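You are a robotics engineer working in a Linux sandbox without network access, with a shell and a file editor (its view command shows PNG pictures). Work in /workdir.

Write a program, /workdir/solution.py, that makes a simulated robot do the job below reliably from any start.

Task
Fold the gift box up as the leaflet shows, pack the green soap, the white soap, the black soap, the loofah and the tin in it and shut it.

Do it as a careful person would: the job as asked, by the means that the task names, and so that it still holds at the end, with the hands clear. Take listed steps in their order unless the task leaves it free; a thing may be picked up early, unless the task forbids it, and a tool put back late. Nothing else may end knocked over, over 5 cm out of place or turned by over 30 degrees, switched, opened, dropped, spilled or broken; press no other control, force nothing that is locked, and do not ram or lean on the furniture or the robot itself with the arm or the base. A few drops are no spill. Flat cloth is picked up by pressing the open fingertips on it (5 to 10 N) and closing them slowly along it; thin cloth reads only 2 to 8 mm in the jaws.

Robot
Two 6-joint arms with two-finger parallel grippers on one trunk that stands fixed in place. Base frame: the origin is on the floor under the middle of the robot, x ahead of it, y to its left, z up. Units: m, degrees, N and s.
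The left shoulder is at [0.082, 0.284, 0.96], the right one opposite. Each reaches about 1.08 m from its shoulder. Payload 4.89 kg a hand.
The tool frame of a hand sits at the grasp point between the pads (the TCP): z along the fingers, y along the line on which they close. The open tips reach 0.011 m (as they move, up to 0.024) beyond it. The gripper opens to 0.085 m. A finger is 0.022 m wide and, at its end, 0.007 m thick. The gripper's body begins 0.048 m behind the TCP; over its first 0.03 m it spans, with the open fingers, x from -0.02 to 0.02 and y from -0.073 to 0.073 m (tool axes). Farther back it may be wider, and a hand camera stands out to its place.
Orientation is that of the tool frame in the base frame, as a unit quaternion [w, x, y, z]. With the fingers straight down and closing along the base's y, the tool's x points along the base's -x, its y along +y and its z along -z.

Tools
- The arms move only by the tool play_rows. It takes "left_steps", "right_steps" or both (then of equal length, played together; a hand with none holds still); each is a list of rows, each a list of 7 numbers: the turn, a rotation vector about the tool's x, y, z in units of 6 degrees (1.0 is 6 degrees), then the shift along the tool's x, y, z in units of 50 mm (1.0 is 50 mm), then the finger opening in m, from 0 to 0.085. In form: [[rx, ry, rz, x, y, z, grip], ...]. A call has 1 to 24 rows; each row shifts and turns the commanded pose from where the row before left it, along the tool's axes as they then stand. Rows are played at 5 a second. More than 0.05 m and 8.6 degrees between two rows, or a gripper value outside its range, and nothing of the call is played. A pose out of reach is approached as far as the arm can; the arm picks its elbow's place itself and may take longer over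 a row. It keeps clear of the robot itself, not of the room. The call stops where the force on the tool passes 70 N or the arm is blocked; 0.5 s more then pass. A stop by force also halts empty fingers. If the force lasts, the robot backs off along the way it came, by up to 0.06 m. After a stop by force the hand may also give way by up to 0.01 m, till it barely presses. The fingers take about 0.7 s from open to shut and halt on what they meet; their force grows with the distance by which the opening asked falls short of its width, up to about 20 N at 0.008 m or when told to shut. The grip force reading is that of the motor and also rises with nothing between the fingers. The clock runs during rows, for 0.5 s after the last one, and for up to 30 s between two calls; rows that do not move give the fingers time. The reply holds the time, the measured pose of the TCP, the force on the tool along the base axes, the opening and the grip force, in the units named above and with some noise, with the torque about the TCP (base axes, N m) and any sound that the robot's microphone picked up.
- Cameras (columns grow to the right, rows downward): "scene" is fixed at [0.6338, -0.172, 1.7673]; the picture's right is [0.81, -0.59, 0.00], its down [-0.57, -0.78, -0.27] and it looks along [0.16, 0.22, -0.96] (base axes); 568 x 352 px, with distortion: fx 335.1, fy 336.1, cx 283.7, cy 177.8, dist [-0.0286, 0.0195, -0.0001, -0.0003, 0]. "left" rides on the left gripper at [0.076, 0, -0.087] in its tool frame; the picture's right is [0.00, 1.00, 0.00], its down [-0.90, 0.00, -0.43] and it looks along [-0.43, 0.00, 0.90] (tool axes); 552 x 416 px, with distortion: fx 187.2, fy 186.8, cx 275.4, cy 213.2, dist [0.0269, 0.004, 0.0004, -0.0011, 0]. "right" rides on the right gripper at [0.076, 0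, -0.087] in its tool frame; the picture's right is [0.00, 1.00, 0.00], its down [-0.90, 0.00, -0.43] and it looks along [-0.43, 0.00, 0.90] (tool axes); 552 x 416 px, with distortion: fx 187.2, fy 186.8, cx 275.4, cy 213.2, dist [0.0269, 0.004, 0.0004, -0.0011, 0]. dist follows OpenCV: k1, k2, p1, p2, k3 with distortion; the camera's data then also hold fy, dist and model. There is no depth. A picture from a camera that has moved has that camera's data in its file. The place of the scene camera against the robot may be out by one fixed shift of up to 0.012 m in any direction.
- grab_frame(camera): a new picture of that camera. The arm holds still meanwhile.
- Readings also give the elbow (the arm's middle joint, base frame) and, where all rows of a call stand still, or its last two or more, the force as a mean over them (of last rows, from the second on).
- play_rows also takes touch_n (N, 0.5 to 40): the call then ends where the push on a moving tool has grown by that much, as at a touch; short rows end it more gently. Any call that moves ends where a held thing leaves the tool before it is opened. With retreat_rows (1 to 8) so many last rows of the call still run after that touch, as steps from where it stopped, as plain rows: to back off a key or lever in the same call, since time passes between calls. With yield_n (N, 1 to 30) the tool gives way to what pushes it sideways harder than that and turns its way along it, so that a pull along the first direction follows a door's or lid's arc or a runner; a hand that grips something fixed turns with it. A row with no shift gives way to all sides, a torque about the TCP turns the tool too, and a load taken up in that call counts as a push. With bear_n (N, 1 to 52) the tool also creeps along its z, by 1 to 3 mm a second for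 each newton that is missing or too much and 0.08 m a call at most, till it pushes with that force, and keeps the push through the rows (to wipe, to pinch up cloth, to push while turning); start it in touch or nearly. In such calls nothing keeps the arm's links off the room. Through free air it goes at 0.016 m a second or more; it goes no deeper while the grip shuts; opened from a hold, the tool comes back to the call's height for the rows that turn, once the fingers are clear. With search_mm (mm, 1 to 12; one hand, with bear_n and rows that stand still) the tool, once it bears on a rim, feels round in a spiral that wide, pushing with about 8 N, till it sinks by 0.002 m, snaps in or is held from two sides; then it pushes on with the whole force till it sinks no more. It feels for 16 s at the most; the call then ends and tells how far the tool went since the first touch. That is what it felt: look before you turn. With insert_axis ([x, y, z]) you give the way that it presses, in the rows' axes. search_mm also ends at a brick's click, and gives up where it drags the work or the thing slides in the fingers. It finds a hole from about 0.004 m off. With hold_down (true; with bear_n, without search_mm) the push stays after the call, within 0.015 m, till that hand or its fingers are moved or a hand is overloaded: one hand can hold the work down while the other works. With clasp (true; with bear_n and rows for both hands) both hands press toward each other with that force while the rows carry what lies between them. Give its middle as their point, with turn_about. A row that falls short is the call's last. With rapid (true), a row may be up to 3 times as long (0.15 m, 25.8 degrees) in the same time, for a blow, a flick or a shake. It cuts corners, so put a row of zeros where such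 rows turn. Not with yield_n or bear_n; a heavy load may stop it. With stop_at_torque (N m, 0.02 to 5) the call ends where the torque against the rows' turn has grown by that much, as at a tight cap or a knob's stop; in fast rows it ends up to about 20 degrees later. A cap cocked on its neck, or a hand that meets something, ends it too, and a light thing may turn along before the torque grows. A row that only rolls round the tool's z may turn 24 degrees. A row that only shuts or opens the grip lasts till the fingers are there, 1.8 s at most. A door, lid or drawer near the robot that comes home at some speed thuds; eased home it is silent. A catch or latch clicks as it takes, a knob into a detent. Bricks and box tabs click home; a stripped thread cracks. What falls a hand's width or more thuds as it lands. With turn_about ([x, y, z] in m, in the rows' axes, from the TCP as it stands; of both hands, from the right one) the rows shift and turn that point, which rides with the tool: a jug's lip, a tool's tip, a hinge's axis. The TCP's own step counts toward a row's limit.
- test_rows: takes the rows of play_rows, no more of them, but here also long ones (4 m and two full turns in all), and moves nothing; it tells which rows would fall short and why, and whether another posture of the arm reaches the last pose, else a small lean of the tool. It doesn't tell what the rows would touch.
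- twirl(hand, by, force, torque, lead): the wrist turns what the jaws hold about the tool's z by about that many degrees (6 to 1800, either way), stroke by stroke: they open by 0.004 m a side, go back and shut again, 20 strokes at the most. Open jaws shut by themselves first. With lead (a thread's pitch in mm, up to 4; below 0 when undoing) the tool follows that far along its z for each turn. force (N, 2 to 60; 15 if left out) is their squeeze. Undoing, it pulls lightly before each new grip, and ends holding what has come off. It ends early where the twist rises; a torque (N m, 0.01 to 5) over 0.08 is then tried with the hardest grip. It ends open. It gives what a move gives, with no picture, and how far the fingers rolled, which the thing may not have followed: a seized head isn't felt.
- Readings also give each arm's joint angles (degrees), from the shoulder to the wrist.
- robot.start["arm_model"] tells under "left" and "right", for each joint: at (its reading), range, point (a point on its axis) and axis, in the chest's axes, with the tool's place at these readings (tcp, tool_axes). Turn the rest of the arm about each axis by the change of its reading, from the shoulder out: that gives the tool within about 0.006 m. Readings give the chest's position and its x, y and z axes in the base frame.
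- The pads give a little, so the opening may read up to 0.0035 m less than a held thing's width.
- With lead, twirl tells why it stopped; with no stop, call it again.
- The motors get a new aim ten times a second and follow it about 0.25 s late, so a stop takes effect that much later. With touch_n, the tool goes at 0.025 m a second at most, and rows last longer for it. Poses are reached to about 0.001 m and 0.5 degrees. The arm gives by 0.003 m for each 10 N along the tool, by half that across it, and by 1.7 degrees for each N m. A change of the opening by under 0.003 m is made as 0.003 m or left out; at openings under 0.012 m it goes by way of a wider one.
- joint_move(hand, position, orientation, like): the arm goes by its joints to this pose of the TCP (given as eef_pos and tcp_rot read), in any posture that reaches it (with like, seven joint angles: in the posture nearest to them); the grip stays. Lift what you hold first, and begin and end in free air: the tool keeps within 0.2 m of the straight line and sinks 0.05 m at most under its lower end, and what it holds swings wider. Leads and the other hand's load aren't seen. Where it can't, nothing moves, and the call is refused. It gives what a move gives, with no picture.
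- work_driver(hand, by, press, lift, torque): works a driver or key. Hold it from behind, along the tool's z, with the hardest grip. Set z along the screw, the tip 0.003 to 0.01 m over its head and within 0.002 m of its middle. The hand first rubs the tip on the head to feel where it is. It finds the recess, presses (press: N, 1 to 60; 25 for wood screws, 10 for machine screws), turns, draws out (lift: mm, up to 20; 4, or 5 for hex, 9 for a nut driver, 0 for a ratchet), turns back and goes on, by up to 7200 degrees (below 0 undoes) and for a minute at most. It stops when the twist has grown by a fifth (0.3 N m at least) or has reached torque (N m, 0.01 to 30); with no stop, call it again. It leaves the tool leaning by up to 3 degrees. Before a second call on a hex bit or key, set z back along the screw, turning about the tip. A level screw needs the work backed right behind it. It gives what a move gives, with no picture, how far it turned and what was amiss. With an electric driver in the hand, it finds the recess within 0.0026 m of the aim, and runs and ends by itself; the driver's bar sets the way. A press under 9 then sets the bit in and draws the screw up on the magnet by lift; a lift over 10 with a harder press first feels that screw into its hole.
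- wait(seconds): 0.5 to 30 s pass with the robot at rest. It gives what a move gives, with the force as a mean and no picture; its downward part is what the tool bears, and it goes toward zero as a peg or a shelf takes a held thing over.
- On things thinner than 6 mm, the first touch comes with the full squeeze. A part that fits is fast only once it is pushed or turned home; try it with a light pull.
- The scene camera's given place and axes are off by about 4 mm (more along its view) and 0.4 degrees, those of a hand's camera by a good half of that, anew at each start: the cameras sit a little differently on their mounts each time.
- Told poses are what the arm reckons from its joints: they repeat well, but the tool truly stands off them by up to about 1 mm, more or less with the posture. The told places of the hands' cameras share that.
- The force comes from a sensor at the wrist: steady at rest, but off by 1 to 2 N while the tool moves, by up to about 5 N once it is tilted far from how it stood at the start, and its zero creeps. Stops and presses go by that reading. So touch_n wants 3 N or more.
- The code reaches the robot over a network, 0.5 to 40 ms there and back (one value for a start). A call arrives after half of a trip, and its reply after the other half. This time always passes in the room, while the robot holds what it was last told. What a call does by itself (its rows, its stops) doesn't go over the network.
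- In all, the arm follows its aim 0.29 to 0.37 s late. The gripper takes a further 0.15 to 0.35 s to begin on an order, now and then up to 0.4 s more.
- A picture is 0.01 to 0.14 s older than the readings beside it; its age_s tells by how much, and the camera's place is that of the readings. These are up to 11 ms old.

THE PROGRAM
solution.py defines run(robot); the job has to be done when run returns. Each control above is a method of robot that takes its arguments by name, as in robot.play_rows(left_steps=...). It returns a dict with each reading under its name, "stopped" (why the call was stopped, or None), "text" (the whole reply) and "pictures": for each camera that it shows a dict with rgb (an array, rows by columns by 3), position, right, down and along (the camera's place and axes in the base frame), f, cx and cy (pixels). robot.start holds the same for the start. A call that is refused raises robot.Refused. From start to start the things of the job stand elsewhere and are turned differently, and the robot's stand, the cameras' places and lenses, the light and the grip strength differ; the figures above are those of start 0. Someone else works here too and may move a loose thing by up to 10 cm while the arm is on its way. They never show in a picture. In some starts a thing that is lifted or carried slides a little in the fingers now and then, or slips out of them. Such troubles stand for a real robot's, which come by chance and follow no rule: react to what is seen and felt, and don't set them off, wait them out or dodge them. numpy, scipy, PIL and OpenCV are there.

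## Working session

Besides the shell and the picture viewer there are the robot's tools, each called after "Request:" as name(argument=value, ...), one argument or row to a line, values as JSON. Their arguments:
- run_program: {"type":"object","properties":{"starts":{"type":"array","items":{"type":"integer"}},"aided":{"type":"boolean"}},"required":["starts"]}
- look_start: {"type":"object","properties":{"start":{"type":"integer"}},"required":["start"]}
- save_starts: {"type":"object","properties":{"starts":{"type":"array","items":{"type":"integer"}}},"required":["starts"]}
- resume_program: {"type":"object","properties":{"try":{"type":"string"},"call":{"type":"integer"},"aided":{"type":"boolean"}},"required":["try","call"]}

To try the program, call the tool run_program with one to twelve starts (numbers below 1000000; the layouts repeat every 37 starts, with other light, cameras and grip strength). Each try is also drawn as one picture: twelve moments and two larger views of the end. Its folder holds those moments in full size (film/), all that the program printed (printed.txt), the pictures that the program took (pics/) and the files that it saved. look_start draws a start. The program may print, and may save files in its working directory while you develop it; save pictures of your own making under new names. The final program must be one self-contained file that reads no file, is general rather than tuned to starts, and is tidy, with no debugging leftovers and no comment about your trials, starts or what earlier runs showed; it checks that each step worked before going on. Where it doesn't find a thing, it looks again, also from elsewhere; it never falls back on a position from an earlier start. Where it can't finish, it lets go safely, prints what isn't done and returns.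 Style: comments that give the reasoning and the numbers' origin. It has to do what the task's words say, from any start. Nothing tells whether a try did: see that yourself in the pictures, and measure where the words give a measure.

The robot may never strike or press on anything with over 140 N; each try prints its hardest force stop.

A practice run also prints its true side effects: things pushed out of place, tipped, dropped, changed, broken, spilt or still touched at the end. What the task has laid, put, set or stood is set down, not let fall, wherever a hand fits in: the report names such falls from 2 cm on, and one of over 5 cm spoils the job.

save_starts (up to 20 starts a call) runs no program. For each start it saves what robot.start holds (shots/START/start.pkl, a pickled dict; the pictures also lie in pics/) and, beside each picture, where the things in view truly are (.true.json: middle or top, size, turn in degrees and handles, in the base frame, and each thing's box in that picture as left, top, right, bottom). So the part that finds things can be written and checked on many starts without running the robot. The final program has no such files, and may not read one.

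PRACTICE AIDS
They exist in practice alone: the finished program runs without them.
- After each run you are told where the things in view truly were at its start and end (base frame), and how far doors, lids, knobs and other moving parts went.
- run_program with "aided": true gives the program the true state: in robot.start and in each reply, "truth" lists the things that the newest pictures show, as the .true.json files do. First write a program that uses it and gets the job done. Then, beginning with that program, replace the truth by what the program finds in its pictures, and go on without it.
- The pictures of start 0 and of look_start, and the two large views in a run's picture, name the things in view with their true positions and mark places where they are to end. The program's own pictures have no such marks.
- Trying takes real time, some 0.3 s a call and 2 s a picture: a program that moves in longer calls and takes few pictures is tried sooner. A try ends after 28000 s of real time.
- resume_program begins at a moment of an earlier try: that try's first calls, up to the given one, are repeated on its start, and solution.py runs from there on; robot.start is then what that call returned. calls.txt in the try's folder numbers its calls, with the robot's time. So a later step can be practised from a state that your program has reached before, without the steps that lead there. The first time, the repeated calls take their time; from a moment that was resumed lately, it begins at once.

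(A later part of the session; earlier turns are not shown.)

```bash
cd /workdir && cat src/a.py src/b.py
```

```text
"""Fold the flat gift box as its leaflet shows, pack the five goods into it and shut it.

Lengths are in mm and angles in degrees; metres appear only at the robot's interface.
The box frame lies on the table under the middle of the box floor: u runs along the long
walls, away from the robot, v toward the front wall and z upward.
"""
import re
from collections import namedtuple
from itertools import product

import cv2
import numpy as np
from scipy.optimize import least_squares, minimize
from scipy.spatial.transform import Rotation

HANDS = ('left', 'right')
U, V, UP = np.eye(3)


class Trouble(Exception):
    """A step did not work, so the job cannot go on."""


def turn(axis, angle):
    return Rotation.from_rotvec(np.radians(angle) * np.asarray(axis, float)).as_matrix()


def cos_sin(angle):
    return np.cos(np.radians(angle)), np.sin(np.radians(angle))


def unit(vector):
    return vector / np.linalg.norm(vector, axis=-1, keepdims=True)


# ---------------------------------------------------------------------------- the box

# The die-cut, measured from pictures of the flat blank. Each panel hangs on its parent by a
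# crease through `hinge`; `out` points from that crease to the panel's free edge.
Panel = namedtuple('Panel', 'parent hinge out outline')
CARD = 3.0          # thickness; the creases turn about the card's mid-plane
HALF_U, HALF_V = 96.6, 71.6     # the creases round the box floor
WALL = 45.0         # from a wall's crease to its top
EAR_V, EAR_TOP = 68.3, HALF_U + WALL
LID_V, LID = -HALF_V - WALL, 133.0
FLAP_V, WING_U = LID_V - LID, 92.0
SIDES = {'near': -1, 'far': 1}


def die_cut():
    def across(parent, v, out, *half):
        return Panel(parent, (0, v), (0, out), list(half) + [(-u, w) for u, w in half[::-1]])

    panels = {
        'floor': across(None, 0, 1, (HALF_U, -HALF_V), (HALF_U, HALF_V)),
        'front wall': across('floor', HALF_V, 1, (HALF_U, HALF_V), (HALF_U, 116.5)),
        'wall top': across('front wall', 116.5, 1, (94, 116.5), (94, 123.3)),
        'inner wall': across('wall top', 123.3, 1, (94, 123.3), (91, 166.3), (69, 166.3),
                             (68, 169), (36, 169), (35, 166.3)),
        'back wall': across('floor', -HALF_V, -1, (HALF_U, -HALF_V), (HALF_U, LID_V)),
        'lid': across('back wall', LID_V, -1, (WING_U, LID_V), (WING_U, FLAP_V)),
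        'flap': across('lid', FLAP_V, -1, (87.5, FLAP_V), (75.5, -286.2))}
    for side, sign in SIDES.items():
        def beside(parent, hinge, out, *outline):
            return Panel(parent, hinge, out, [(sign * u, v) for u, v in outline])

        wall = side + ' side'
        panels[wall] = beside('floor', (sign * HALF_U, 0), (sign, 0), (HALF_U, -EAR_V),
                              (EAR_TOP, -EAR_V), (EAR_TOP, EAR_V), (HALF_U, EAR_V))
        for end, way, tip in (('front', 1, 126.7), ('back', -1, 120.5)):
            panels[f'{side} {end} ear'] = beside(
                wall, (0, way * EAR_V), (0, way), (98.6, way * EAR_V), (139.7, way * EAR_V),
                (139.7, way * (tip - 20)), (129.5, way * tip), (98.6, way * tip))
        panels[side + ' wing'] = beside('lid', (sign * WING_U, 0), (sign, 0), *[
            (WING_U + r, LID_V - s) for s, r in
            ((6, 0), (10, 11), (14, 16), (20, 21.7), (30, 28.6), (45, 36.7), (112, 37), (126, 0))])
    return panels


PANELS = die_cut()


def fold(angles):
    """Each panel's (turn, shift) from the flat blank to the box frame, at these crease angles."""
    placed = {'floor': (np.eye(3), np.zeros(3))}
    for name, (parent, hinge, out, _) in list(PANELS.items())[1:]:
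        axes, shift = placed[parent]
        bend = turn((out[1], -out[0], 0), angles.get(name, 0))
        pivot = np.array([*hinge, CARD / 2])
        placed[name] = axes @ bend, axes @ (pivot - bend @ pivot) + shift
    return placed


class Box:
    """Where the box stands and how far each of its creases is folded."""

    def __init__(self, origin, yaw, angles=()):
        self.origin, self.yaw = np.array(origin, float), yaw
        self.axes = turn(UP, yaw)
        self.angles = dict(angles)

    def world(self, points):
        return np.asarray(points, float) @ self.axes.T + self.origin

    def local(self, points):
        return (np.asarray(points, float) - self.origin) @ self.axes

    def slabs(self):
        """Per panel, the outline of its two faces in the base frame."""
        return {name: self.world(np.array(
            [[(*corner, z) for corner in PANELS[name].outline] for z in (0, CARD)]) @ axes.T + shift)
            for name, (axes, shift) in fold(self.angles).items()}


# ---------------------------------------------------------------------------- seeing

class View:
    """A picture with its camera. `mount` is the error of the camera's stated place: a shift
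    and a small turn in the camera's own axes, shared by all views of that camera."""

    def __init__(self, picture, camera, mount):
        self.camera, self.mount = camera, mount
        self.place = 1000 * np.array(picture['position'])
        self.axes = np.array([picture['right'], picture['down'], picture['along']])
        self.focal = np.array([picture['f'], picture.get('fy', picture['f'])])
        self.centre = np.array([picture['cx'], picture['cy']])
        self.lens = picture.get('dist', [0] * 5)
        self.rgb = picture['rgb'].astype(np.float32)
        red, _, blue = cv2.split(cv2.GaussianBlur(self.rgb, (0, 0), 0.6))
        # Warmth sets brown card apart from the bluish table and the grey floor, in shade too.
        self.warmth = (red - blue) / (red + blue + 20)
        self.light = (red + blue) / np.percentile(red + blue, 75)

    def project(self, points, mount=None):
        mount = self.mount if mount is None else mount
        seen = (points - self.place) @ self.axes.T - mount[:3]
        seen = seen + np.cross(np.radians(mount[3:]), seen)
        x, y = (seen[..., i] / np.maximum(seen[..., 2], 1) for i in (0, 1))
        k1, k2, p1, p2, k3 = self.lens
        r = np.minimum(x * x + y * y, 4)        # the lens model holds only within the picture
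        radial = 1 + r * (k1 + r * (k2 + r * k3))
        bent = (x * radial + 2 * p1 * x * y + p2 * (r + 2 * x * x),
                y * radial + 2 * p2 * x * y + p1 * (r + 2 * y * y))
        return np.stack(bent, -1) * self.focal + self.centre


def sample(image, pixels):
    """The image at a 2-D array of (column, row); zero outside."""
    return cv2.remap(image, pixels.astype(np.float32), None, cv2.INTER_LINEAR)


def grid(x_range, y_range, z, pitch):
    x, y = np.meshgrid(np.arange(*x_range, pitch), np.arange(*y_range, pitch))
    return np.stack([x, y, np.full(x.shape, z)], -1).astype(float)


def paint(shape, polygons):
    mask = np.zeros(shape[:2], np.uint8)
    for polygon in polygons:
        cv2.fillPoly(mask, [np.round(16 * polygon.clip(-3000, 3000)).astype(np.int32)], 1, shift=4)
    return mask


WORKSPACE = (540, 1100), (-620, 620)
DARK = 0.33         # the grippers are darker than this share of a picture's bright parts


def search_blank(view, table_z):
    """The flat blank's rough place: the turn and shift at which its outline covers most card
    while a rim round it covers most table. Also gives the share of them that agrees."""
    pitch = 4
    ground = grid(*WORKSPACE, table_z, pitch)
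    pixels = view.project(ground)
    warmth, lit = sample(view.warmth, pixels), sample(view.light, pixels) > DARK
    if lit.mean() < 0.1:
        return None, 0
    table = np.percentile(warmth[lit], 20)
    card = (np.clip((warmth - table - 0.17) / 0.05, -1, 1) * lit).astype(np.float32)
    best, middle = (-1, None), 80
    for yaw in range(-180, 180, 3):
        inside = paint((2 * middle + 1,) * 2, [slab[1, :, :2] / pitch + middle
                                               for slab in Box((0, 0, 0), yaw).slabs().values()])
        rim = cv2.dilate(inside, np.ones((9, 9), np.uint8)) - inside
        template = (0.6 * inside / inside.sum() - 0.4 * rim / rim.sum()).astype(np.float32)
        score = cv2.filter2D(card, -1, template, borderType=cv2.BORDER_CONSTANT)
        if score.max() > best[0]:
            best = score.max(), Box(ground[np.unravel_index(score.argmax(), score.shape)], yaw)
    return best[1], best[0]


def rim_samples():
    """Points every 5 mm along all panels' edges: panel index, place and direction when flat."""
    rows = []
    for index, panel in enumerate(PANELS.values()):
        corners = np.array([(*corner, 0.0) for corner in panel.outline])
        for a, b in zip(corners, np.roll(corners, -1, 0)):
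            count = int(np.linalg.norm(b - a) / 5)
            rows += [(index, a + (b - a) * (i + 1) / (count + 1), unit(b - a)) for i in range(count)]
    return [np.array(column) for column in zip(*rows)]


RIM_PANEL, RIM_POINT, RIM_ALONG = rim_samples()
Marks = namedtuple('Marks', 'panel point pixel normal found')


def carry(box, panel, points):
    """Points of the flat blank, each on its panel, in the base frame."""
    axes, shifts = (np.array(part)[panel] for part in zip(*fold(box.angles).values()))
    return box.world(np.einsum('nij,nj->ni', axes, points) + shifts)


def outline_marks(view, box, reach):
    """Where the view shows the box's outline, sought within `reach` pixels of the model's."""
    faces = [view.project(slab) for slab in box.slabs().values()]
    covered = paint(view.rgb.shape, [face for pair in faces for face in pair]).astype(np.float32)
    covered = cv2.morphologyEx(covered, cv2.MORPH_CLOSE, np.ones((5, 5), np.uint8))
    under, over, ahead = (view.project(carry(box, RIM_PANEL, RIM_POINT + offset))
                          for offset in (0, CARD * UP, RIM_ALONG))
    normal = unit(ahead - under + 1e-9) @ [[0, 1], [-1, 0]]
    middle = (under + over) / 2
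    beside = sample(covered, middle[:, None] + normal[:, None] * np.array([[4.0], [-4.0]]))
    normal[beside[:, 0] > beside[:, 1]] *= -1
    # Of a cut edge's two rims, the one that lies farther out in the picture is the outline.
    upper = (np.sum((over - under) * normal, 1) > 0)[:, None]
    pixel, point = np.where(upper, over, under), RIM_POINT + upper * CARD * UP

    def profile(image, offsets):
        return sample(image, pixel[:, None] + normal[:, None] * np.array(offsets, float)[:, None])

    height, width = covered.shape
    usable = ((profile(covered, [1.8, 3, 5]).max(1) < 0.5) & (profile(covered, [-3])[:, 0] > 0.5)
              & (profile(view.light, [3, 5]).min(1) > DARK)
              & (pixel > 8).all(1) & (pixel < [width - 8, height - 8]).all(1))
    offsets = np.arange(-reach, reach + 0.1, 0.25)
    drop = profile(view.warmth, offsets - 1.25) - profile(view.warmth, offsets + 1.25)
    drop[profile(view.light, offsets + 3) < DARK] = 0
    # The edge is the middle of the strongest drop in warmth, the nearer of two like ones.
    peak = (drop * (1 - 0.3 * np.abs(offsets) / reach)).argmax(1)
    height = drop[np.arange(len(peak)), peak]
    weight = np.maximum(drop - 0.6 * height[:, None], 0) * (np.abs(offsets - offsets[peak, None]) < 2)
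    offset = weight @ offsets / (weight.sum(1) + 1e-9)
    found = (height > 0.07) & (np.abs(offsets[peak]) < reach - 0.3)
    return Marks(*(part[usable] for part in
                   (RIM_PANEL, point, pixel + normal * offset[:, None], normal, found)))


def fit_box(views, box, loose=None, calibrate=False, height=0.01, reaches=(14, 8, 4, 3)):
    """The box that best fits the outline in the views, and per panel how many outline points
    were looked for and how many of them lie within 1.2 pixels of it.

    `loose` gives the creases to fit with their doubt in degrees, `height` the doubt in the
    table's height. With `calibrate` the cameras' mounts are fitted too."""
    loose = loose or {}
    mounts = {view.camera: view.mount for view in views} if calibrate else {}
    # The mounts' doubts are those of the robot's data sheet.
    doubt = np.array([50, 50, height, 20, *loose.values()] + [
        scale * part for camera in mounts for scale in [1 if camera == 'scene' else 0.55]
        for part in [8 if camera == 'scene' else 4] * 3 + [0.4] * 3])
    prior = np.array([*box.origin, box.yaw, *(box.angles.get(name, 0) for name in loose)]
                     + [0] * 6 * len(mounts))

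    def unpack(state):
        values = prior + state * doubt
        angles = {**box.angles, **dict(zip(loose, values[4:]))}
        return Box(values[:3], values[3], angles), dict(zip(mounts, values[4 + len(loose):].reshape(-1, 6)))

    def misses(state):
        trial, errors = unpack(state)
        points = np.split(carry(trial, np.concatenate([m.panel for m in marks]), np.concatenate(
            [m.point for m in marks])), np.cumsum([len(m.panel) for m in marks])[:-1])
        return np.concatenate([
            np.sum((view.project(part, errors.get(view.camera)) - m.pixel) * m.normal, 1)
            for view, m, part in zip(views, marks, points)])

    state = np.concatenate([np.zeros(4 + len(loose)), *mounts.values()])
    state[4 + len(loose):] /= doubt[4 + len(loose):]
    for reach in reaches:
        marks = [outline_marks(view, unpack(state)[0], reach) for view in views]
        found, scale = np.concatenate([m.found for m in marks]), reach / 8
        # arcsinh caps the pull of marks that caught some other edge.
        state = least_squares(lambda s: np.concatenate(
            [0.6 * np.arcsinh(misses(s)[found] / scale), s]), state, max_nfev=8).x
        for camera, error in unpack(state)[1].items():
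            mounts[camera][:] = error
    panel = np.concatenate([m.panel for m in marks])
    agrees = found & (np.abs(misses(state)) < 1.2)
    return unpack(state)[0], {name: (np.sum(panel == i), np.sum(agrees[panel == i]))
                              for i, name in enumerate(PANELS)}


def share(support, *names):
    """The share of the outline points of these panels (or of all) that the pictures bear out."""
    sought, agreeing = np.sum([support[name] for name in names or support], 0)
    return agreeing / max(sought, 8)


def find_table_edge(views, table_z):
    """The table's near edge as (x at y = 0, slope): in each strip along x, the first place
    where the warmer floor gives way to the table. Only a camera above the table sees the
    edge's top, so other views are left out."""
    pitch, points = 0.5, []
    ground = grid((WORKSPACE[0][0], 800), (-450, 450), table_z, pitch)[::20]
    for view in views:
        pixels = view.project(ground)
        warmth, lit = sample(view.warmth, pixels), sample(view.light, pixels) > DARK
        table = np.percentile(view.warmth[view.light > 2 * DARK], 15)
        for strip, tone, seen in zip(ground, warmth, lit):
            drop = tone[:-12] - tone[12:]
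            start = np.argmax((drop > 0.06) & (tone[12:] < table + 0.04))
            if start < 12 or not seen[start - 12:start + 60].all() or tone[start - 12] > table + 0.27:
                continue
            rise = np.maximum(drop[start:start + 20] - 0.6 * drop[start:start + 20].max(), 0)
            x = strip[start + 6, 0] + pitch * np.average(np.arange(len(rise)), weights=rise + 1e-9)
            if x < view.place[0] - 10:
                points.append((x, strip[0, 1]))
    if len(points) < 30:
        return None
    x, y = np.array(points).T
    line = least_squares(lambda p: p[0] + p[1] * y - x, [np.median(x), 0], loss='cauchy').x
    return line if np.sum(np.abs(line[0] + line[1] * y - x) < 2) >= 25 else None


def ear_angle(views, box, name):
    """An ear stands in front of other card, so it has no outline; but its faces are darker
    than the flat card round it. Gives the angle at which they stand out most."""
    angles, contrast = np.arange(-40, 125, 3), []
    for angle in angles:
        slab = Box(box.origin, box.yaw, {**box.angles, name: angle}).slabs()[name]
        total = 0
        for view in views:
            inside = paint(view.rgb.shape, view.project(slab))
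            rim = cv2.dilate(inside, np.ones((7, 7), np.uint8)) > inside
            if inside.any():
                total += np.log(view.light[rim].mean() / view.light[inside > 0].mean())
        contrast.append(total)
    return angles[np.argmax(contrast)]


# The goods' sizes, and weights on log red, green and blue that make each one's mark stand out:
# a soap's two ends beside its paper band, the loofah's three holes, the tin's white lid.
Good = namedtuple('Good', 'length width tone')
GOODS = {'green soap': Good(56, 40, (-0.5, 1, -0.5)), 'white soap': Good(56, 40, (-0.4, 0, 1.2)),
         'black soap': Good(56, 40, (-0.3, -0.3, 0)), 'loofah': Good(46, 46, (-0.3, -0.3, 0)),
         'tin': Good(39, 39, (-0.4, 0, 1.2))}
GOOD_HEIGHT = 18
Found = namedtuple('Found', 'top yaw match')


def beyond(name, points):
    """How far points, in a good's own axes, lie outside its outline (negative: inside)."""
    length, width, _ = GOODS[name]
    if length == width:
        return np.linalg.norm(points[..., :2], axis=-1) - width / 2
    over = np.abs(points[..., :2]) - [length / 2, width / 2]
    return np.linalg.norm(np.maximum(over, 0), axis=-1) + np.minimum(over.max(-1), 0)


def marking(name, points):
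    """A good's top face as a pattern: 1 on its mark, -1 round the mark, 0 farther off."""
    outside = beyond(name, points)
    if name == 'loofah':
        holes = [points[..., :2] - 10 * np.array(cos_sin(angle)) for angle in (0, 120, 240)]
        return np.where(np.linalg.norm(holes, axis=-1).min(0) < 6.2, 1, -1) * (outside < -1)
    mark = (outside < -0.4) & ((np.abs(points[..., 0]) > 12.4) | (name == 'tin'))
    return np.where(mark, 1, -1) * (outside < 6)


def tone_image(view, name):
    return np.log(cv2.GaussianBlur(view.rgb, (0, 0), 0.6) + 12) @ np.float32(GOODS[name].tone)


def in_sight(view, pixels):
    """Whether pixels lie in the picture and, for a hand's camera, clear of its open fingers."""
    inside = (pixels > 0).all(-1) & (pixels < np.array(view.rgb.shape[1::-1]) - 1).all(-1)
    if view.camera == 'scene':
        return inside
    x, y = np.moveaxis((pixels - view.centre) / view.focal, -1, 0)
    return inside & (y < np.where(np.abs(x) < 0.3, 0.62, 0.13 + np.maximum(np.abs(x) - 0.55, 0) / 2))


FLAT_TONE = 0.09    # tones that vary less than this are grain or shade, and match nothing


def search_good(view, name, centre, radius):
    """The place within `radius` of `centre` at which the view looks most like the good's top."""
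    pitch, margin = 1.5, 36
    ground = grid(*((c - radius - margin, c + radius + margin) for c in centre[:2]), centre[2], pitch)
    pixels = view.project(ground)
    tone, seen = sample(tone_image(view, name), pixels), in_sight(view, pixels).astype(np.float32)
    near = np.linalg.norm(ground - centre, axis=-1) <= radius
    stencil, best = grid(*[(-margin, margin + 0.1)] * 2, 0, pitch), Found(centre, 0, -1)
    for yaw in range(0, {'tin': 1, 'loofah': 120}.get(name, 180), 10):
        pattern = marking(name, stencil @ turn(UP, yaw))
        # Correlation, with the mark and its surround given equal weight.
        weight = np.float32(sum((pattern == part) / np.sum(pattern == part) for part in (1, -1)) / 2)
        mean, square, step, cover = (cv2.filter2D(image, -1, np.float32(kernel)) for image, kernel in (
            (tone, weight), (tone * tone, weight), (tone, weight * pattern), (seen, weight)))
        match = step / np.sqrt(np.maximum(square - mean * mean, 0) + FLAT_TONE ** 2) * (near & (cover > 0.97))
        if match.max() > best.match:
            best = Found(ground[np.unravel_index(match.argmax(), match.shape)], yaw, match.max())
    return best


def fit_good(views, name, found):
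    """Refine a find; two views from different places also give the height of its top."""
    spots = grid((-36, 36.1), (-36, 36.1), 0, 1.2).reshape(-1, 3)
    pattern, parts = marking(name, spots), []
    for view in views:
        # The good's own side hides the ground on the camera's side of it.
        ray = (found.top - view.place) @ turn(UP, found.yaw)
        hidden = (beyond(name, spots) > -0.4) & np.any(
            [beyond(name, spots - ray / ray[2] * depth) < 1 for depth in (GOOD_HEIGHT / 2, GOOD_HEIGHT)], 0)
        used = (pattern != 0) & ~(hidden & (np.linalg.norm(ray[:2]) > 15))
        weight = sum((pattern[used] == part) / np.sum(pattern[used] == part) for part in (1, -1)) / 2
        parts.append((view, tone_image(view, name), spots[used], pattern[used], weight))

    def match(state):
        scores = []
        for view, image, points, signs, weight in parts:
            tone = sample(image, view.project(state[:3] + points @ turn(UP, state[3]).T)[None])[0]
            tone = tone - weight @ tone
            scores.append(weight @ (tone * signs) / np.sqrt(weight @ tone ** 2 + FLAT_TONE ** 2))
        return np.mean(scores)

    start, free = np.array([*found.top, found.yaw]), np.diag([2, 2, 4, 4])
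    free = free if len(views) > 1 else free[[0, 1, 3]]
    best = minimize(lambda x: -match(start + x @ free), np.zeros(len(free)), method='Nelder-Mead', options={
        'initial_simplex': np.eye(len(free) + 1, len(free), -1), 'xatol': 0.05, 'fatol': 1e-3})
    state = start + best.x @ free
    return Found(state[:3], state[3], -best.fun)


def find_good(view, name, centre, radius):
    """The good near `centre`, or None: its own pattern matches by 0.7 to 0.9, others' by less."""
    found = search_good(view, name, centre, radius)
    found = fit_good([view], name, found) if found.match > 0.4 else found
    return found if found.match > 0.65 else None
```

```bash
cd /workdir && cat src/c.py src/d.py
```

```text
# ---------------------------------------------------------------------------- moving

Pose = namedtuple('Pose', 'place axes grip')
DOWN = np.diag([-1.0, 1.0, -1.0])
OPEN = 85.0
TIP_CORNERS = np.array([[x, y, 0] for x in (-11, 11) for y in (-4, 4)], float)


def tool(yaw=0, lean_u=0, lean_v=0):
    """Fingers down and closing along v, then turned by `yaw`, with the wrist leant to u and v."""
    return turn(U, -lean_v) @ turn(V, lean_u) @ turn(UP, yaw) @ DOWN


def aimed(along, camera_side):
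    """The tool's axes with the fingers along one direction and the camera toward another."""
    z = unit(along)
    x = unit(camera_side - z * (camera_side @ z))
    return np.column_stack([x, np.cross(z, x), z])


def tip_reach(grip):
    """How far the tips stand beyond the TCP: the fingers swing on 57.5 mm links, from the
    data sheet's 11 mm when open to its 24 mm when shut."""
    return np.sqrt(57.5 ** 2 - (grip / 2 - 5.7) ** 2) - 33


def tips_at(point, axes, grip=0, finger=0):
    """The pose with the fingertips at `point`. With `finger` +1 or -1 it is the inner edge of
    that one fingertip instead of the middle between the two."""
    return Pose(point - axes @ [0, finger * grip / 2, tip_reach(grip)], axes, grip)


class Arms:
    """Both arms, led through absolute poses; keeps the commanded poses that rows start from."""

    def __init__(self, robot):
        self.robot, self.reading = robot, dict(robot.start)
        self.aim = {hand: self.pose(hand) for hand in HANDS}
        self.clicks = 0
        self.holding = False    # whether the left hand carries a good

    def pose(self, hand):
        w, x, y, z = self.reading[hand + '_tcp_rot']
        return Pose(1000 * np.array(self.reading[hand + '_eef_pos']),
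                    Rotation.from_quat([x, y, z, w]).as_matrix(),
                    np.clip(1000 * self.reading[hand + '_grip_width'], 0, OPEN))

    def tip(self, hand):
        place, axes, grip = self.pose(hand)
        return place + axes[:, 2] * tip_reach(grip)

    def force(self, hand):
        return np.array(self.reading[hand + '_contact_force'])

    def resume(self, hand):
        """Go on from where the hand is: after a stop or a press that is its commanded pose."""
        self.aim[hand] = self.pose(hand)._replace(grip=self.aim[hand].grip)

    def call(self, control, **arguments):
        try:
            reply = getattr(self.robot, control)(**arguments)
        except self.robot.Refused as refusal:
            raise Trouble(f'the robot refused a move: {refusal}') from refusal
        self.reading.update(reply)
        self.clicks += sum(line.count('click') for line in reply['text'].splitlines() if 'heard' in line)
        return reply

    def wait(self, seconds):
        return self.call('wait', seconds=seconds)

    def trace(self, ways, step):
        """The ways cut into poses one row apart, both hands reaching each waypoint together."""
        path, last = [], {hand: self.aim[hand] for hand in ways}
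        for index in range(max(map(len, ways.values()))):
            goal = {hand: way[min(index, len(way) - 1)] for hand, way in ways.items()}
            spin = {hand: Rotation.from_matrix(last[hand].axes.T @ goal[hand].axes).as_rotvec(True)
                    for hand in ways}
            count = int(np.ceil(max([1] + [np.linalg.norm(spin[hand]) / 8 for hand in ways] + [
                np.linalg.norm(goal[hand].place - last[hand].place) / step for hand in ways]) - 1e-6))
            path += [{hand: Pose(last[hand].place + part * (goal[hand].place - last[hand].place),
                                 last[hand].axes @ turn(spin[hand], part), goal[hand].grip)
                      for hand in ways} for part in np.arange(1, count + 1) / count]
            last = goal
        return path

    def row(self, hand, pose):
        last, self.aim[hand] = self.aim[hand], pose
        spin = Rotation.from_matrix(last.axes.T @ pose.axes).as_rotvec(True)
        return [float(x) for x in (*spin / 6, *(pose.place - last.place) @ last.axes / 50, pose.grip / 1000)]

    def reaches(self, hand, pose):
        """Whether the arm gets there with 15 mm to spare, which keeps its elbow bent."""
        last = self.aim[hand]
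        rows = [self.row(hand, pose._replace(place=pose.place + 15 * U))]
        self.aim[hand] = last
        return 'fall short' not in self.call('test_rows', **{hand + '_steps': rows})['text']

    def play(self, ways, step=40, rest=0, **options):
        """Lead the hands through their ways. Returns whether they got to the end: a touch that
        was asked for, or the loss of a carried thing, ends the way early."""
        path = self.trace(ways, step)
        path += path[-1:] * rest
        while path:
            rows, path = path[:24], path[24:]
            reply = self.call('play_rows', **options, **{
                hand + '_steps': [self.row(hand, poses[hand]) for poses in rows] for hand in ways})
            if reply['stopped'] or 'bear_n' in options:
                for hand in ways:
                    self.resume(hand)
            if 'out of reach' in reply['text']:
                raise Trouble('a pose was out of reach')
            if not reply['stopped']:
                continue
            if 'left the tool' in reply['text']:
                if self.holding:
                    self.holding = False
                    return False
                # Card that slides off a finger is reported like a lost load; nothing is lost.
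                left = rows[int(re.search(r'in row (\d+)', reply['text'])[1]):] + path or rows[-1:]
                path = self.trace({hand: [poses[hand] for poses in left] for hand in ways}, step)
            elif 'touch_n' in options and 'as much as was asked' in reply['text']:
                return False
            else:
                raise Trouble(f"a move was stopped: {reply['stopped']}")
        return True

    def go(self, hand, *poses, **options):
        return self.play({hand: poses}, **options)

    def shift(self, hand, by, **options):
        return self.go(hand, self.aim[hand]._replace(place=self.aim[hand].place + by), **options)

    def grip(self, hand, opening, **options):
        """Set the jaws where the hand stands; returns the opening that they reach."""
        self.go(hand, self.aim[hand]._replace(grip=opening), **options)
        return self.pose(hand).grip


# ---------------------------------------------------------------------------- the job

TABLE_GUESS = 740.0     # a usual table height, for the first picture; it is then measured
SIDE_OF = {'left': 1, 'right': -1}
# The creases whose angles show in the box's outline; the others lie in front of more card.
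OUTLINED = ('near side', 'far side', 'front wall', 'back wall', 'lid', 'near wing', 'far wing', 'flap')


class Bench:
    """The means that all steps share: finding the box, holding it and pushing its panels."""

    def __init__(self, robot):
        self.arms = Arms(robot)
        self.go = self.arms.go
        self.mounts = {camera: np.zeros(6) for camera in ('scene', *HANDS)}
        self.box = self.edge = self.support = None

    def view(self, camera):
        picture = self.arms.call('grab_frame', camera=camera)['pictures'][camera]
        return View(picture, camera, self.mounts[camera])

    def at(self, point, axes, grip=0, finger=0):
        """As `tips_at`, with the point and the axes in the box frame."""
        return tips_at(self.box.world(point), self.box.axes @ axes, grip, finger)

    def tip(self, hand, finger=0):
        """Where the fingertips, or one of them, are in the box frame."""
        pose = self.arms.pose(hand)._replace(grip=self.arms.aim[hand].grip)
        return self.box.local(pose.place + pose.axes @ [0, finger * pose.grip / 2, tip_reach(pose.grip)])

    def peg(self, axes, point, normal, gap=0):
        """Shut fingertips that touch, from the side `normal`, the card whose middle holds `point`."""
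        corners, normal = TIP_CORNERS @ axes.T, np.asarray(normal, float)
        depth = corners @ normal
        # A soft minimum lets the contact pass smoothly from one corner of the tips to the next.
        contact = np.average(corners, 0, np.exp(-depth / 1.5))
        contact += normal * (depth.min() - contact @ normal)
        return self.at(point + normal * (CARD / 2 + gap) - contact, axes)

    def push(self, axes, panel, spot, angles, gap=0):
        """Shut fingertips on a panel's outer face, at `spot` of the blank folded by `angles`."""
        turned, shift = fold(angles)[panel]
        return self.peg(axes, turned @ [*spot, CARD / 2] + shift, -turned[:, 2], gap)

    def pin(self, hand, point, axes):
        """Hold the box down with shut fingertips; 30 N outlast the creases' pull and twist."""
        u, v, z = point
        self.go(hand, *(self.at([u, v, z + height], axes) for height in (75, 13, 2.5)), rest=1)
        self.go(hand, self.arms.aim[hand], rest=7, bear_n=30, hold_down=True,
                insert_axis=[float(x) for x in -UP @ self.arms.aim[hand].axes])
        if abs(self.tip(hand)[2] - z) > 7:
            raise Trouble('the holding finger did not land on the box')

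    def unpin(self, hand, by=(0, 0, 70)):
        self.arms.resume(hand)
        self.arms.shift(hand, self.box.axes @ by, step=20, rest=3)
        self.arms.resume(hand)

    def lookout(self, hand):
        """A hand's place for looking: beside the box, and on the right clear of the raised lid."""
        side, (x, y, z) = SIDE_OF[hand], self.box.origin
        aside, above = (190, 240) if hand == 'right' and 'back wall' in self.box.angles else (150, 160)
        return tips_at([min(x + 10, 770), y + side * aside, z + above], tool(0, 5, 15 * side), OPEN)

    def look(self):
        self.arms.play({hand: [self.lookout(hand)] for hand in HANDS}, rest=2)
        return [self.view(hand) for hand in HANDS]

    def survey(self, expected=None):
        """Look at the box from both sides and refit its place and its creases. Those just
        folded, given with the angles expected, are free to be anywhere near them."""
        expected = expected or {}
        self.box.angles.update(expected)
        loose = {name: 10 if name in expected else 0.7 for name in self.box.angles if name in OUTLINED}
        views, known = self.look(), self.box
        self.box, self.support = fit_box(views, known, loose)
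        if share(self.support) < 0.55:
            # Someone may have moved the box, so the fit is begun from places all round.
            shifts = [shift for shift in grid((-120, 121), (-120, 121), 0, 40).reshape(-1, 3)
                      if np.linalg.norm(shift) < 130]
            fits = [fit_box(views, Box(known.origin + shift, known.yaw, known.angles), reaches=(30, 20, 12, 6, 3))
                    for shift in shifts]
            self.box = max(fits, key=lambda fit: share(fit[1]))[0]
            views = self.look()
            self.box, self.support = fit_box(views, self.box, loose)
        if share(self.support) < 0.55:
            raise Trouble('the box does not look as it should')
        return views

    def spot_blank(self):
        """The blank's rough place, from the scene camera or else from the hands, held high."""
        finds = [search_blank(self.view('scene'), TABLE_GUESS)]
        for aside in (200, 60, 340):
            if max(score for _, score in finds) > 0.75:
                break
            self.arms.play({hand: [tips_at([700, side * 130 + aside - 200, TABLE_GUESS + 300], tool(), OPEN)]
                            for hand, side in SIDE_OF.items()}, rest=2)
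            finds += [search_blank(self.view(camera), TABLE_GUESS) for camera in self.mounts]
        rough, score = max(finds, key=lambda find: find[1])
        if score < 0.6:
            raise Trouble('the blank was not found')
        return rough

    def measure_blank(self, rough):
        """Measure the blank's place, the table's height and edge, and the hand cameras' true
        places. Returns whether it all fits together."""
        # Rolling a wrist moves its camera's error round but not the blank, which tells them apart.
        middle, views = rough.world([0, -60, 0]), []
        middle[0] = min(middle[0] - 30, 790)      # within both arms' reach
        for yaw, height in ((0, 200), (90, 130), (-70, 150), (0, 110)):
            self.arms.play({hand: [tips_at(middle + [0, 170 * side, height], tool(-side * yaw, 0, 12 * side), OPEN)]
                            for hand, side in SIDE_OF.items()}, rest=2)
            views += [self.view(hand) for hand in HANDS]
        rough, _ = fit_box(views[:2], rough, reaches=(24, 14, 8))
        self.box, support = fit_box(views, rough, calibrate=True, height=20)
        if share(support) < 0.8:
            return False
        self.arms.play({'left': [self.at([-10, 190, 130], tool(0, -10, 12))],
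                        'right': [self.at([-30, -100, height], tool()) for height in (40, 14)]})
        if self.go('right', self.at([-30, -100, -8], tool()), touch_n=5, step=2):
            return False
        self.box.origin[2] = self.arms.tip('right')[2] + 0.3 - CARD     # the pads give 0.3 mm
        self.arms.shift('right', 40 * UP)
        self.box, _ = fit_box(views, self.box, calibrate=True)
        views += self.look()
        self.edge = find_table_edge(views, self.box.origin[2])
        # The touch counts only if the blank still lies where it was.
        now, support = fit_box(views[-2:], self.box)
        return self.edge is not None and share(support) > 0.7 and np.linalg.norm(now.origin - self.box.origin) < 4

    def find_blank(self):
        if not any(self.measure_blank(self.spot_blank()) for _ in range(4)):
            raise Trouble('the blank and the table edge could not be measured')

    def by_edge(self, inset, y):
        """The box set square to the table's edge, with its middle this far in."""
        x, slope = self.edge
        yaw = -np.degrees(np.arctan(slope))
        return Box([x + y * slope, y, self.box.origin[2]] + turn(UP, yaw) @ U * inset, yaw, self.box.angles)
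```

```bash
cd /workdir && cat src/e.py src/g.py
```

```text
# A crease springs back to about 0.586 of the angle at which it was held for some seconds,
# so a panel that is to stand at 90 degrees is first held at over 150.
STANDING = {'near side': 90, 'far side': 90}
OVERHANG_INSET = 60     # leaves 36 mm of the walls beyond the table's edge, for a finger beneath


class Folder(Bench):
    """Steps 2 to 7 of the leaflet."""

    def drag(self, goal):
        """Slide the blank under two pressed fingertips, which fix its turn as well as its place."""
        start = self.box

        def pressed(height):
            return {'left': [self.at([-10, 90, height], tool(0, -15, 10))],
                    'right': [self.at([-10, -170, height], tool(0, -15, -10))]}

        self.arms.play(pressed(110))
        self.arms.play(pressed(20), rest=3)
        self.arms.play(pressed(0), step=8, rest=1)      # 3 mm of the arms' give make 10 N
        ways = {hand: [] for hand in HANDS}
        for part in np.linspace(0, 1, 13)[1:]:
            self.box = Box(start.origin + part * (goal.origin - start.origin),
                           start.yaw + part * (goal.yaw - start.yaw))
            for hand in HANDS:
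                ways[hand] += pressed(0)[hand]
        for way in ways.values():     # the arms give 2.5 mm before the card follows
            way.append(way[-1]._replace(place=way[-1].place + 2.5 * unit(way[-1].place - way[-2].place)))
        self.arms.play(ways)
        self.arms.play(pressed(12), step=10)

    def bring_to_edge(self):
        """A flat panel offers no hold, so the blank is slid partly over the table's edge."""
        goal, gain = self.by_edge(OVERHANG_INSET, -60), 1.08
        for _ in range(7):
            start = self.box
            miss, twist = goal.origin - start.origin, goal.yaw - start.yaw
            if abs(miss @ goal.axes[:, 0]) < 3 and np.linalg.norm(miss) < 15 and abs(twist) < 1:
                return
            # The card creeps under the pads, so they go farther by the share lost last time.
            self.drag(Box(start.origin + gain * miss, start.yaw + gain * twist))
            self.box = Box(goal.origin, goal.yaw)
            self.survey()
            got = (self.box.origin - start.origin) @ miss / (miss @ miss)
            if np.linalg.norm(miss) > 15:
                gain = np.clip(gain / max(got, 0.1), 1, 1.7)
        raise Trouble('the blank could not be brought to the table edge')

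    def fold_far_side(self):
        """This side lies flat on the table: one pad presses against its cut edge and lifts it
        by friction, till the crease has taken enough set for the pad to get behind it."""
        def finger(r, z):
            return self.at([HALF_U + r, -5, z], tool(90, 5, 0), 60, finger=-1)

        def behind(angle):
            c, s = cos_sin(angle)
            return finger(39 * c + 1.5 * s, 1.5 + 39 * s - 1.5 * c)

        self.pin('left', [-40, 20, CARD], tool(0, -20, 25))
        self.go('right', finger(52, 90), finger(52, 20), finger(52, 4), rest=1)
        missed = self.go('right', finger(52, -6), touch_n=3, step=1.5)
        low = self.tip('right', -1)[2]
        if missed or self.go('right', finger(36, low), touch_n=4, step=1.5):
            raise Trouble("the far side's edge was not felt")
        rim = self.tip('right', -1)[0] - HALF_U

        def rubbing(angle, squeeze=8):
            c, s = cos_sin(angle)
            return finger(rim - WALL + (WALL - squeeze) * c, low + (WALL - squeeze) * s)

        def hooking(angle):
            c, s = cos_sin(angle)
            return finger(rim - 5 - WALL * (1 - c), WALL * s - 8)

        self.go('right', *map(rubbing, (0, 0, 8, 16, 24, 33, 40)))
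        self.go('right', rubbing(24, 4), rubbing(14, -3), finger(rim + 6, 2))
        self.go('right', *map(hooking, (12, 20, 28, 36, 44)),
                finger(22, 30), finger(16, 32), finger(10, 33), finger(0, 34))
        self.go('right', *map(behind, (105, 120, 130, 145, 165)))
        self.arms.wait(8)
        self.go('right', *map(behind, (140, 120, 100)), finger(10, 38), finger(22, 40), finger(22, 90),
                self.lookout('right'))
        self.unpin('left')

    def fold_near_side(self):
        """This side overhangs the table, so the fingertips take it from below."""
        def on_side(angle, r=37, gap=0):
            axes = tool(90, np.interp(angle, [60, 160], [-50, -20]), 0)
            return self.push(axes, 'near side', (-HALF_U - r, -20), {'near side': angle}, gap)

        axes = tool(90, -50, 0)
        self.pin('left', [45, 45, CARD], tool(0, -10, 30))
        self.go('right', self.at([-130, -120, 130], tool(60, -30, 0)), self.at([-175, -20, 90], axes),
                self.at([-175, -20, -24], axes), self.at([-132, -20, -24], axes))
        self.go('right', *map(on_side, np.linspace(0, 163, 13)))
        self.arms.wait(8)
        self.go('right', *map(on_side, (140, 120, 95)), on_side(75, 38, 8), self.at([-135, -20, 90], axes),
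                self.at([-130, -110, 110], tool()), self.lookout('right'))
        self.unpin('left')

    def fold_ear(self, hand, side, end):
        """Sweep an ear round, touching it low down, where that loads the side's crease least."""
        name, way = f'{side} {end} ear', 1 if end == 'front' else -1

        def on_ear(angle, z=14, gap=0):
            axes = tool(0, 0, 18 * way * max(cos_sin(angle)[1], 0))
            spot = SIDES[side] * (HALF_U + z - CARD / 2), way * (EAR_V + 40)
            return self.push(axes, name, spot, {**STANDING, name: angle}, gap)

        self.go(hand, on_ear(-30, 85, 18), on_ear(-30, 14, 18), *map(on_ear, np.linspace(-30, 152, 15)))
        self.arms.wait(5)
        self.go(hand, *map(on_ear, np.linspace(152, 75, 5)[1:]), on_ear(70, 14, 3), on_ear(70, 80, 3))

    def right_side(self, side):
        """Folding its ears leans a side outward; a push just past upright sets it back."""
        def on_side(angle, z, gap=0):
            point = SIDES[side] * (HALF_U + 33 * cos_sin(angle)[0]), 40, z
            return self.peg(tool(0, 0, 8), point, SIDES[side] * U, gap)

        self.go('left', on_side(90, 80, 20), on_side(90, 34, 20), on_side(93, 34), on_side(93, 34),
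                on_side(90, 34, 12), on_side(90, 80, 12))

    def fold_back_ears(self):
        self.pin('left', [45, 45, CARD], tool(0, -10, 30))
        for side in SIDES:
            self.fold_ear('right', side, 'back')
        self.go('right', self.lookout('right'))
        self.unpin('left')

    def fold_front_ears(self):
        self.pin('right', [0, -35, CARD], tool(0, -10, -30))
        for side in ('far', 'near'):
            self.fold_ear('left', side, 'front')
            self.right_side(side)
        self.go('left', self.lookout('left'))
        self.unpin('right')

    def raise_front_wall(self):
        """Lift the front wall by its overhanging end and roll the inner wall over the ears."""
        axes = tool(0, -68, 0)

        def under(angle, u=-76, gap=0):
            return self.push(axes, 'front wall', (u, HALF_V + 78), {'front wall': angle}, gap)

        def over(angle, gap=0):
            # The wall top's two creases give together, so the pivot wanders from one to the other.
            c, s = cos_sin(angle)
            pivot = [-70, *(np.interp(angle, [90, 180], ends) for ends in ([70, 65], [50, 46.5]))]
            return self.peg(tool(0, np.interp(angle, [95, 190], [-68, -22]), 0),
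                            pivot + 32 * (c * V + s * UP), s * V - c * UP, gap)

        self.go('left', self.at([-140, 150, 90], axes), under(0, -125, 12), under(0, gap=12))
        self.go('left', *map(under, range(0, 91, 10)))
        self.go('left', *map(over, (105, 120, 135, 150, 165, 180, 195, 210, 225, 235)))
        self.arms.wait(5)
        self.go('left', over(210), over(180), over(150, 2), over(125, 8), over(100, 12),
                self.at([-76, 100, 120], tool(0, -40, 0)))

    def seat_inner_wall(self):
        """Straddle the two walls and pinch them together. The tabs stall on the floor on their
        way in, so the pinch is low and lifts as it shuts. Returns whether they got there."""
        def outer(v, z, lean=0, grip=40):
            return self.at([0, v, z], tool(0, 0, lean), grip, finger=1)

        face = HALF_V + CARD / 2 + 0.4
        self.go('left', outer(150, 110, 55), outer(140, 52, 55), outer(110, 30, 55))
        for v, z, lean in ((92, 33, 52), (face, 34, 45), (face, 34, 30), (face, 34, 15), (face, 33, 2),
                           (face, 24, 0), (face, 16, 0)):
            self.go('left', outer(v, z, lean))
        self.go('left', *(outer(face, z, 0, grip) for z, grip in ((14, 36), (11, 32), (8, 28), (5, 24))), rest=3)
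        self.arms.grip('left', 0)
        for inward, lift in [(1, 2)] * 4 + [(2, 1), (0.5, 1.5), (0, 1.5), (0, 1.5)]:
            self.arms.shift('left', self.box.axes @ [0, inward, lift], rest=2)
            seated = self.arms.pose('left').grip < 10.5     # three layers of card
            if seated:
                break
        self.arms.grip('left', 40)
        self.unpin('left', (0, 0, 80))
        return seated

    def press_tabs(self, u):
        """Press the wall top down; 12 mm of the arm's give make the 25 N that the tabs need."""
        def top(z):
            return self.at([u, 66, z], tool(0, 0, 8))

        self.go('left', top(90), top(56), rest=2)
        self.go('left', top(36), step=3, rest=6)
        self.go('left', top(90))

    def fold_front_wall(self):
        self.pin('right', [0, -35, CARD], tool(0, -10, -30))
        self.raise_front_wall()
        self.arms.clicks = 0
        if not any(self.seat_inner_wall() for _ in range(3)):
            raise Trouble('the inner wall would not go in')
        for u in (0, -52, 52):
            self.press_tabs(u)
            if self.arms.clicks >= 2:
                break
        else:
            raise Trouble("the inner wall's two tabs did not click home")
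        self.go('left', self.lookout('left'))
        self.unpin('right')

    def fold_back_wall(self):
        """The ears stop this wall upright, so it springs half way back till the lid holds it."""
        axes = tool(0, -64, 0)

        def under(angle, u=-78, gap=0):
            return self.push(axes, 'back wall', (u, -HALF_V - 40), {'back wall': angle}, gap)

        self.pin('left', [0, 5, CARD], tool(0, -10, 12))
        self.go('right', self.at([-100, -130, 120], tool(0, -30, 0)), self.at([-140, -112, 60], axes),
                under(0, -135, 14), under(0, gap=14))
        self.go('right', *map(under, [*range(0, 81, 10), 88]))
        self.arms.wait(5)
        self.go('right', under(80), under(65), under(50, gap=3), under(40, gap=5), under(40, -140, 5),
                self.at([-190, -150, 200], tool(0, -40, -15)), self.at([-60, -200, 240], tool(0, -10, -15)))
        self.unpin('left')

    def lid_axes(self, angles=None):
        """The lid's crease, its direction from there and its inner face's normal."""
        turned, shift = fold(angles or self.box.angles)['lid']
        return turned @ [0, LID_V, CARD / 2] + shift, -turned[:, 1], turned[:, 2]

    def pinch_card(self, pose, what):
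        """Shut the right jaws on a panel, by way of 20 mm so that they meet it gently."""
        self.go('right', pose._replace(grip=20))
        if not 1.5 < self.arms.grip('right', 0) < 6:
            raise Trouble(f'the jaws missed the {what}')

    def fold_wing(self, side):
        """A push would turn the whole box, so the jaws grip the wing and twist it. They swivel
        outward on it as it comes over, which keeps their knuckles off the lid."""
        crease, along, normal = self.lid_axes()
        sign = SIDES[side]

        def on_wing(angle, grip=0, back=0, swivel=None):
            c, s = cos_sin(angle)
            out = sign * c * U + s * normal
            c, s = cos_sin(np.interp(angle, [25, 100], [15, 52]) if swivel is None else swivel)
            fingers = -(c * along + s * out)
            point = crease + sign * WING_U * U + 104 * along + 29.5 * out + (6 - back) * fingers
            return self.at(point, aimed(fingers, -sign * out), CARD)._replace(grip=grip)

        self.go('right', on_wing(0, OPEN, 90, 0), on_wing(0, OPEN, 40, 0), on_wing(0, OPEN, -6), rest=1)
        self.pinch_card(on_wing(0), side + ' wing')
        self.go('right', *map(on_wing, [*range(10, 141, 10), 147, 153]))
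        self.arms.wait(6)
        self.go('right', *(on_wing(angle, swivel=52) for angle in (137, 121, 105, 90)))
        self.arms.grip('right', 25)
        self.go('right', on_wing(90, 25, 60, 52), on_wing(70, 50, 100, 30), on_wing(40, OPEN, 110, 10),
                on_wing(0, OPEN, 110, 0), self.at([0, -250, 260], tool(0, 0, -35), OPEN))

    def fold_wings(self):
        self.pin('left', [0, 5, CARD], tool(0, -10, 12))
        for side in SIDES:
            self.fold_wing(side)
        self.unpin('left')

    def hold_front_wall(self):
        """Hold the box by its wall top, leaning far out so that the lid and right hand get by."""
        self.pin('left', [0, 66.5, 48], tool(0, -5, 55))

    def fold_flap(self):
        """The flap is left short of square: its spring against the wall keeps the lid shut."""
        crease, along, normal = self.lid_axes()

        def on_flap(angle, grip=0, back=0):
            c, s = cos_sin(angle)
            out = c * along + s * normal
            return self.at(crease + LID * along + (13 + back) * out, aimed(-out, -U), CARD)._replace(grip=grip)

        self.hold_front_wall()
        self.go('right', on_flap(0, OPEN, 70), on_flap(0, OPEN, 30), on_flap(0, OPEN, -4), rest=1)
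        self.pinch_card(on_flap(0), 'flap')
        self.go('right', *map(on_flap, np.linspace(0, 115, 14)[1:]))
        self.arms.wait(5)
        self.go('right', *map(on_flap, np.linspace(115, 68, 5)[1:]))
        self.arms.grip('right', 25)
        self.go('right', on_flap(68, 25, 50), self.lookout('right'))
        self.unpin('left', (0, 20, 50))

    def slide_onto_table(self):
        """Take the box by its front wall and stand it wholly on the table, in the left arm's reach."""
        def on_wall(z, grip):
            return self.at([0, 68.2, z], tool(), grip)

        self.go('left', on_wall(90, 40), on_wall(28, 40))
        if not 6 < self.arms.grip('left', 4) < 13:
            raise Trouble('the jaws missed the front wall')
        self.box = self.by_edge(HALF_U + 17, 10)
        self.go('left', on_wall(28, 4), step=12)
        self.arms.grip('left', 40)
        self.go('left', on_wall(90, 40))


class Closer(Packer):
    """Step 9 of the leaflet. The right hand swings the lid over and then backs the box; the left
    one tucks the flap in with its lower finger and presses the lid down with its upper one."""

    def on_lid(self, wall, lid, s=105, gap=0):
        axes = tool(0, 0, np.interp(wall + lid, [44, 90, 160], [-52, -40, -30]))
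        return self.push(axes, 'lid', (0, LID_V - s), {'back wall': wall, 'lid': lid}, gap)

    def on_back(self, z, gap):
        return self.peg(tool(0, -5, -25), [0, -HALF_V, z], -V, gap)

    def tucking(self, panel, spot, ajar, flap, lean, gap=0):
        """A finger of the left hand on the lid or its flap, with the lid `ajar` degrees open."""
        turned, shift = fold({'back wall': 89, 'lid': 91 - ajar, 'flap': flap})[panel]
        return self.at(turned @ [0, spot, -gap] + shift, tool(0, -5, lean), 28, 1 if panel == 'flap' else -1)

    def on_flap(self, ajar, flap, lean, gap=0):
        return self.tucking('flap', FLAP_V - 21, ajar, flap, lean, gap)

    def on_top(self, ajar, lean, gap=0):
        return self.tucking('lid', LID_V - 112, ajar, 90, lean, gap)

    def shut(self):
        wall = self.box.angles['back wall']
        self.hold_front_wall()
        self.go('right', self.on_lid(wall, 0, 190, 25), rest=3)
        # The back wall comes upright first, so that the wings come down inside the sides.
        self.go('right', self.on_lid(wall, 0, gap=15), *(self.on_lid(angle, 1) for angle in np.linspace(wall, 86, 5)),
                self.on_lid(88, 15), self.on_lid(88, 30))
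        self.go('right', *(self.on_lid(89, angle, 95) for angle in (36, 42, 52, 62)), step=15)
        self.unpin('left', (0, 6, 12))
        self.arms.shift('left', self.box.axes @ [0, 30, 0], rest=1)
        self.go('left', self.at([0, 115, 100], tool(0, -5, 40), 28), self.on_flap(29, 66, 35, 25))
        self.go('left', self.on_flap(29, 66, 35, 3), self.on_flap(26, 68, 35), step=10)
        self.go('right', self.on_lid(89, 62, 85, 20), *(self.on_back(z, gap) for z, gap in (
            (110, 5), (60, 12), (38, 12), (38, 0))), rest=1)
        # Bent past square, the flap's edge passes 6 mm inside the front wall.
        for stage in ((24, 80, 38), (21, 95, 42), (18, 107, 45), (14, 107, 45), (11, 105, 45)):
            self.go('left', self.on_flap(*stage), step=8)
        for stage in ((10.5, 40), (9.5, 30), (7, 18), (4, 6), (1, 0), (0, -2), (-1, -2), (-2, -2)):
            self.go('left', self.on_top(*stage), step=8)
        self.arms.wait(8)
        self.go('left', self.on_top(0, 0, 5), step=4)
        self.go('right', self.on_back(38, 15))
        self.arms.play({'left': [self.on_top(0, 0, 50)], 'right': [self.on_back(80, 40)]}, step=15)
```

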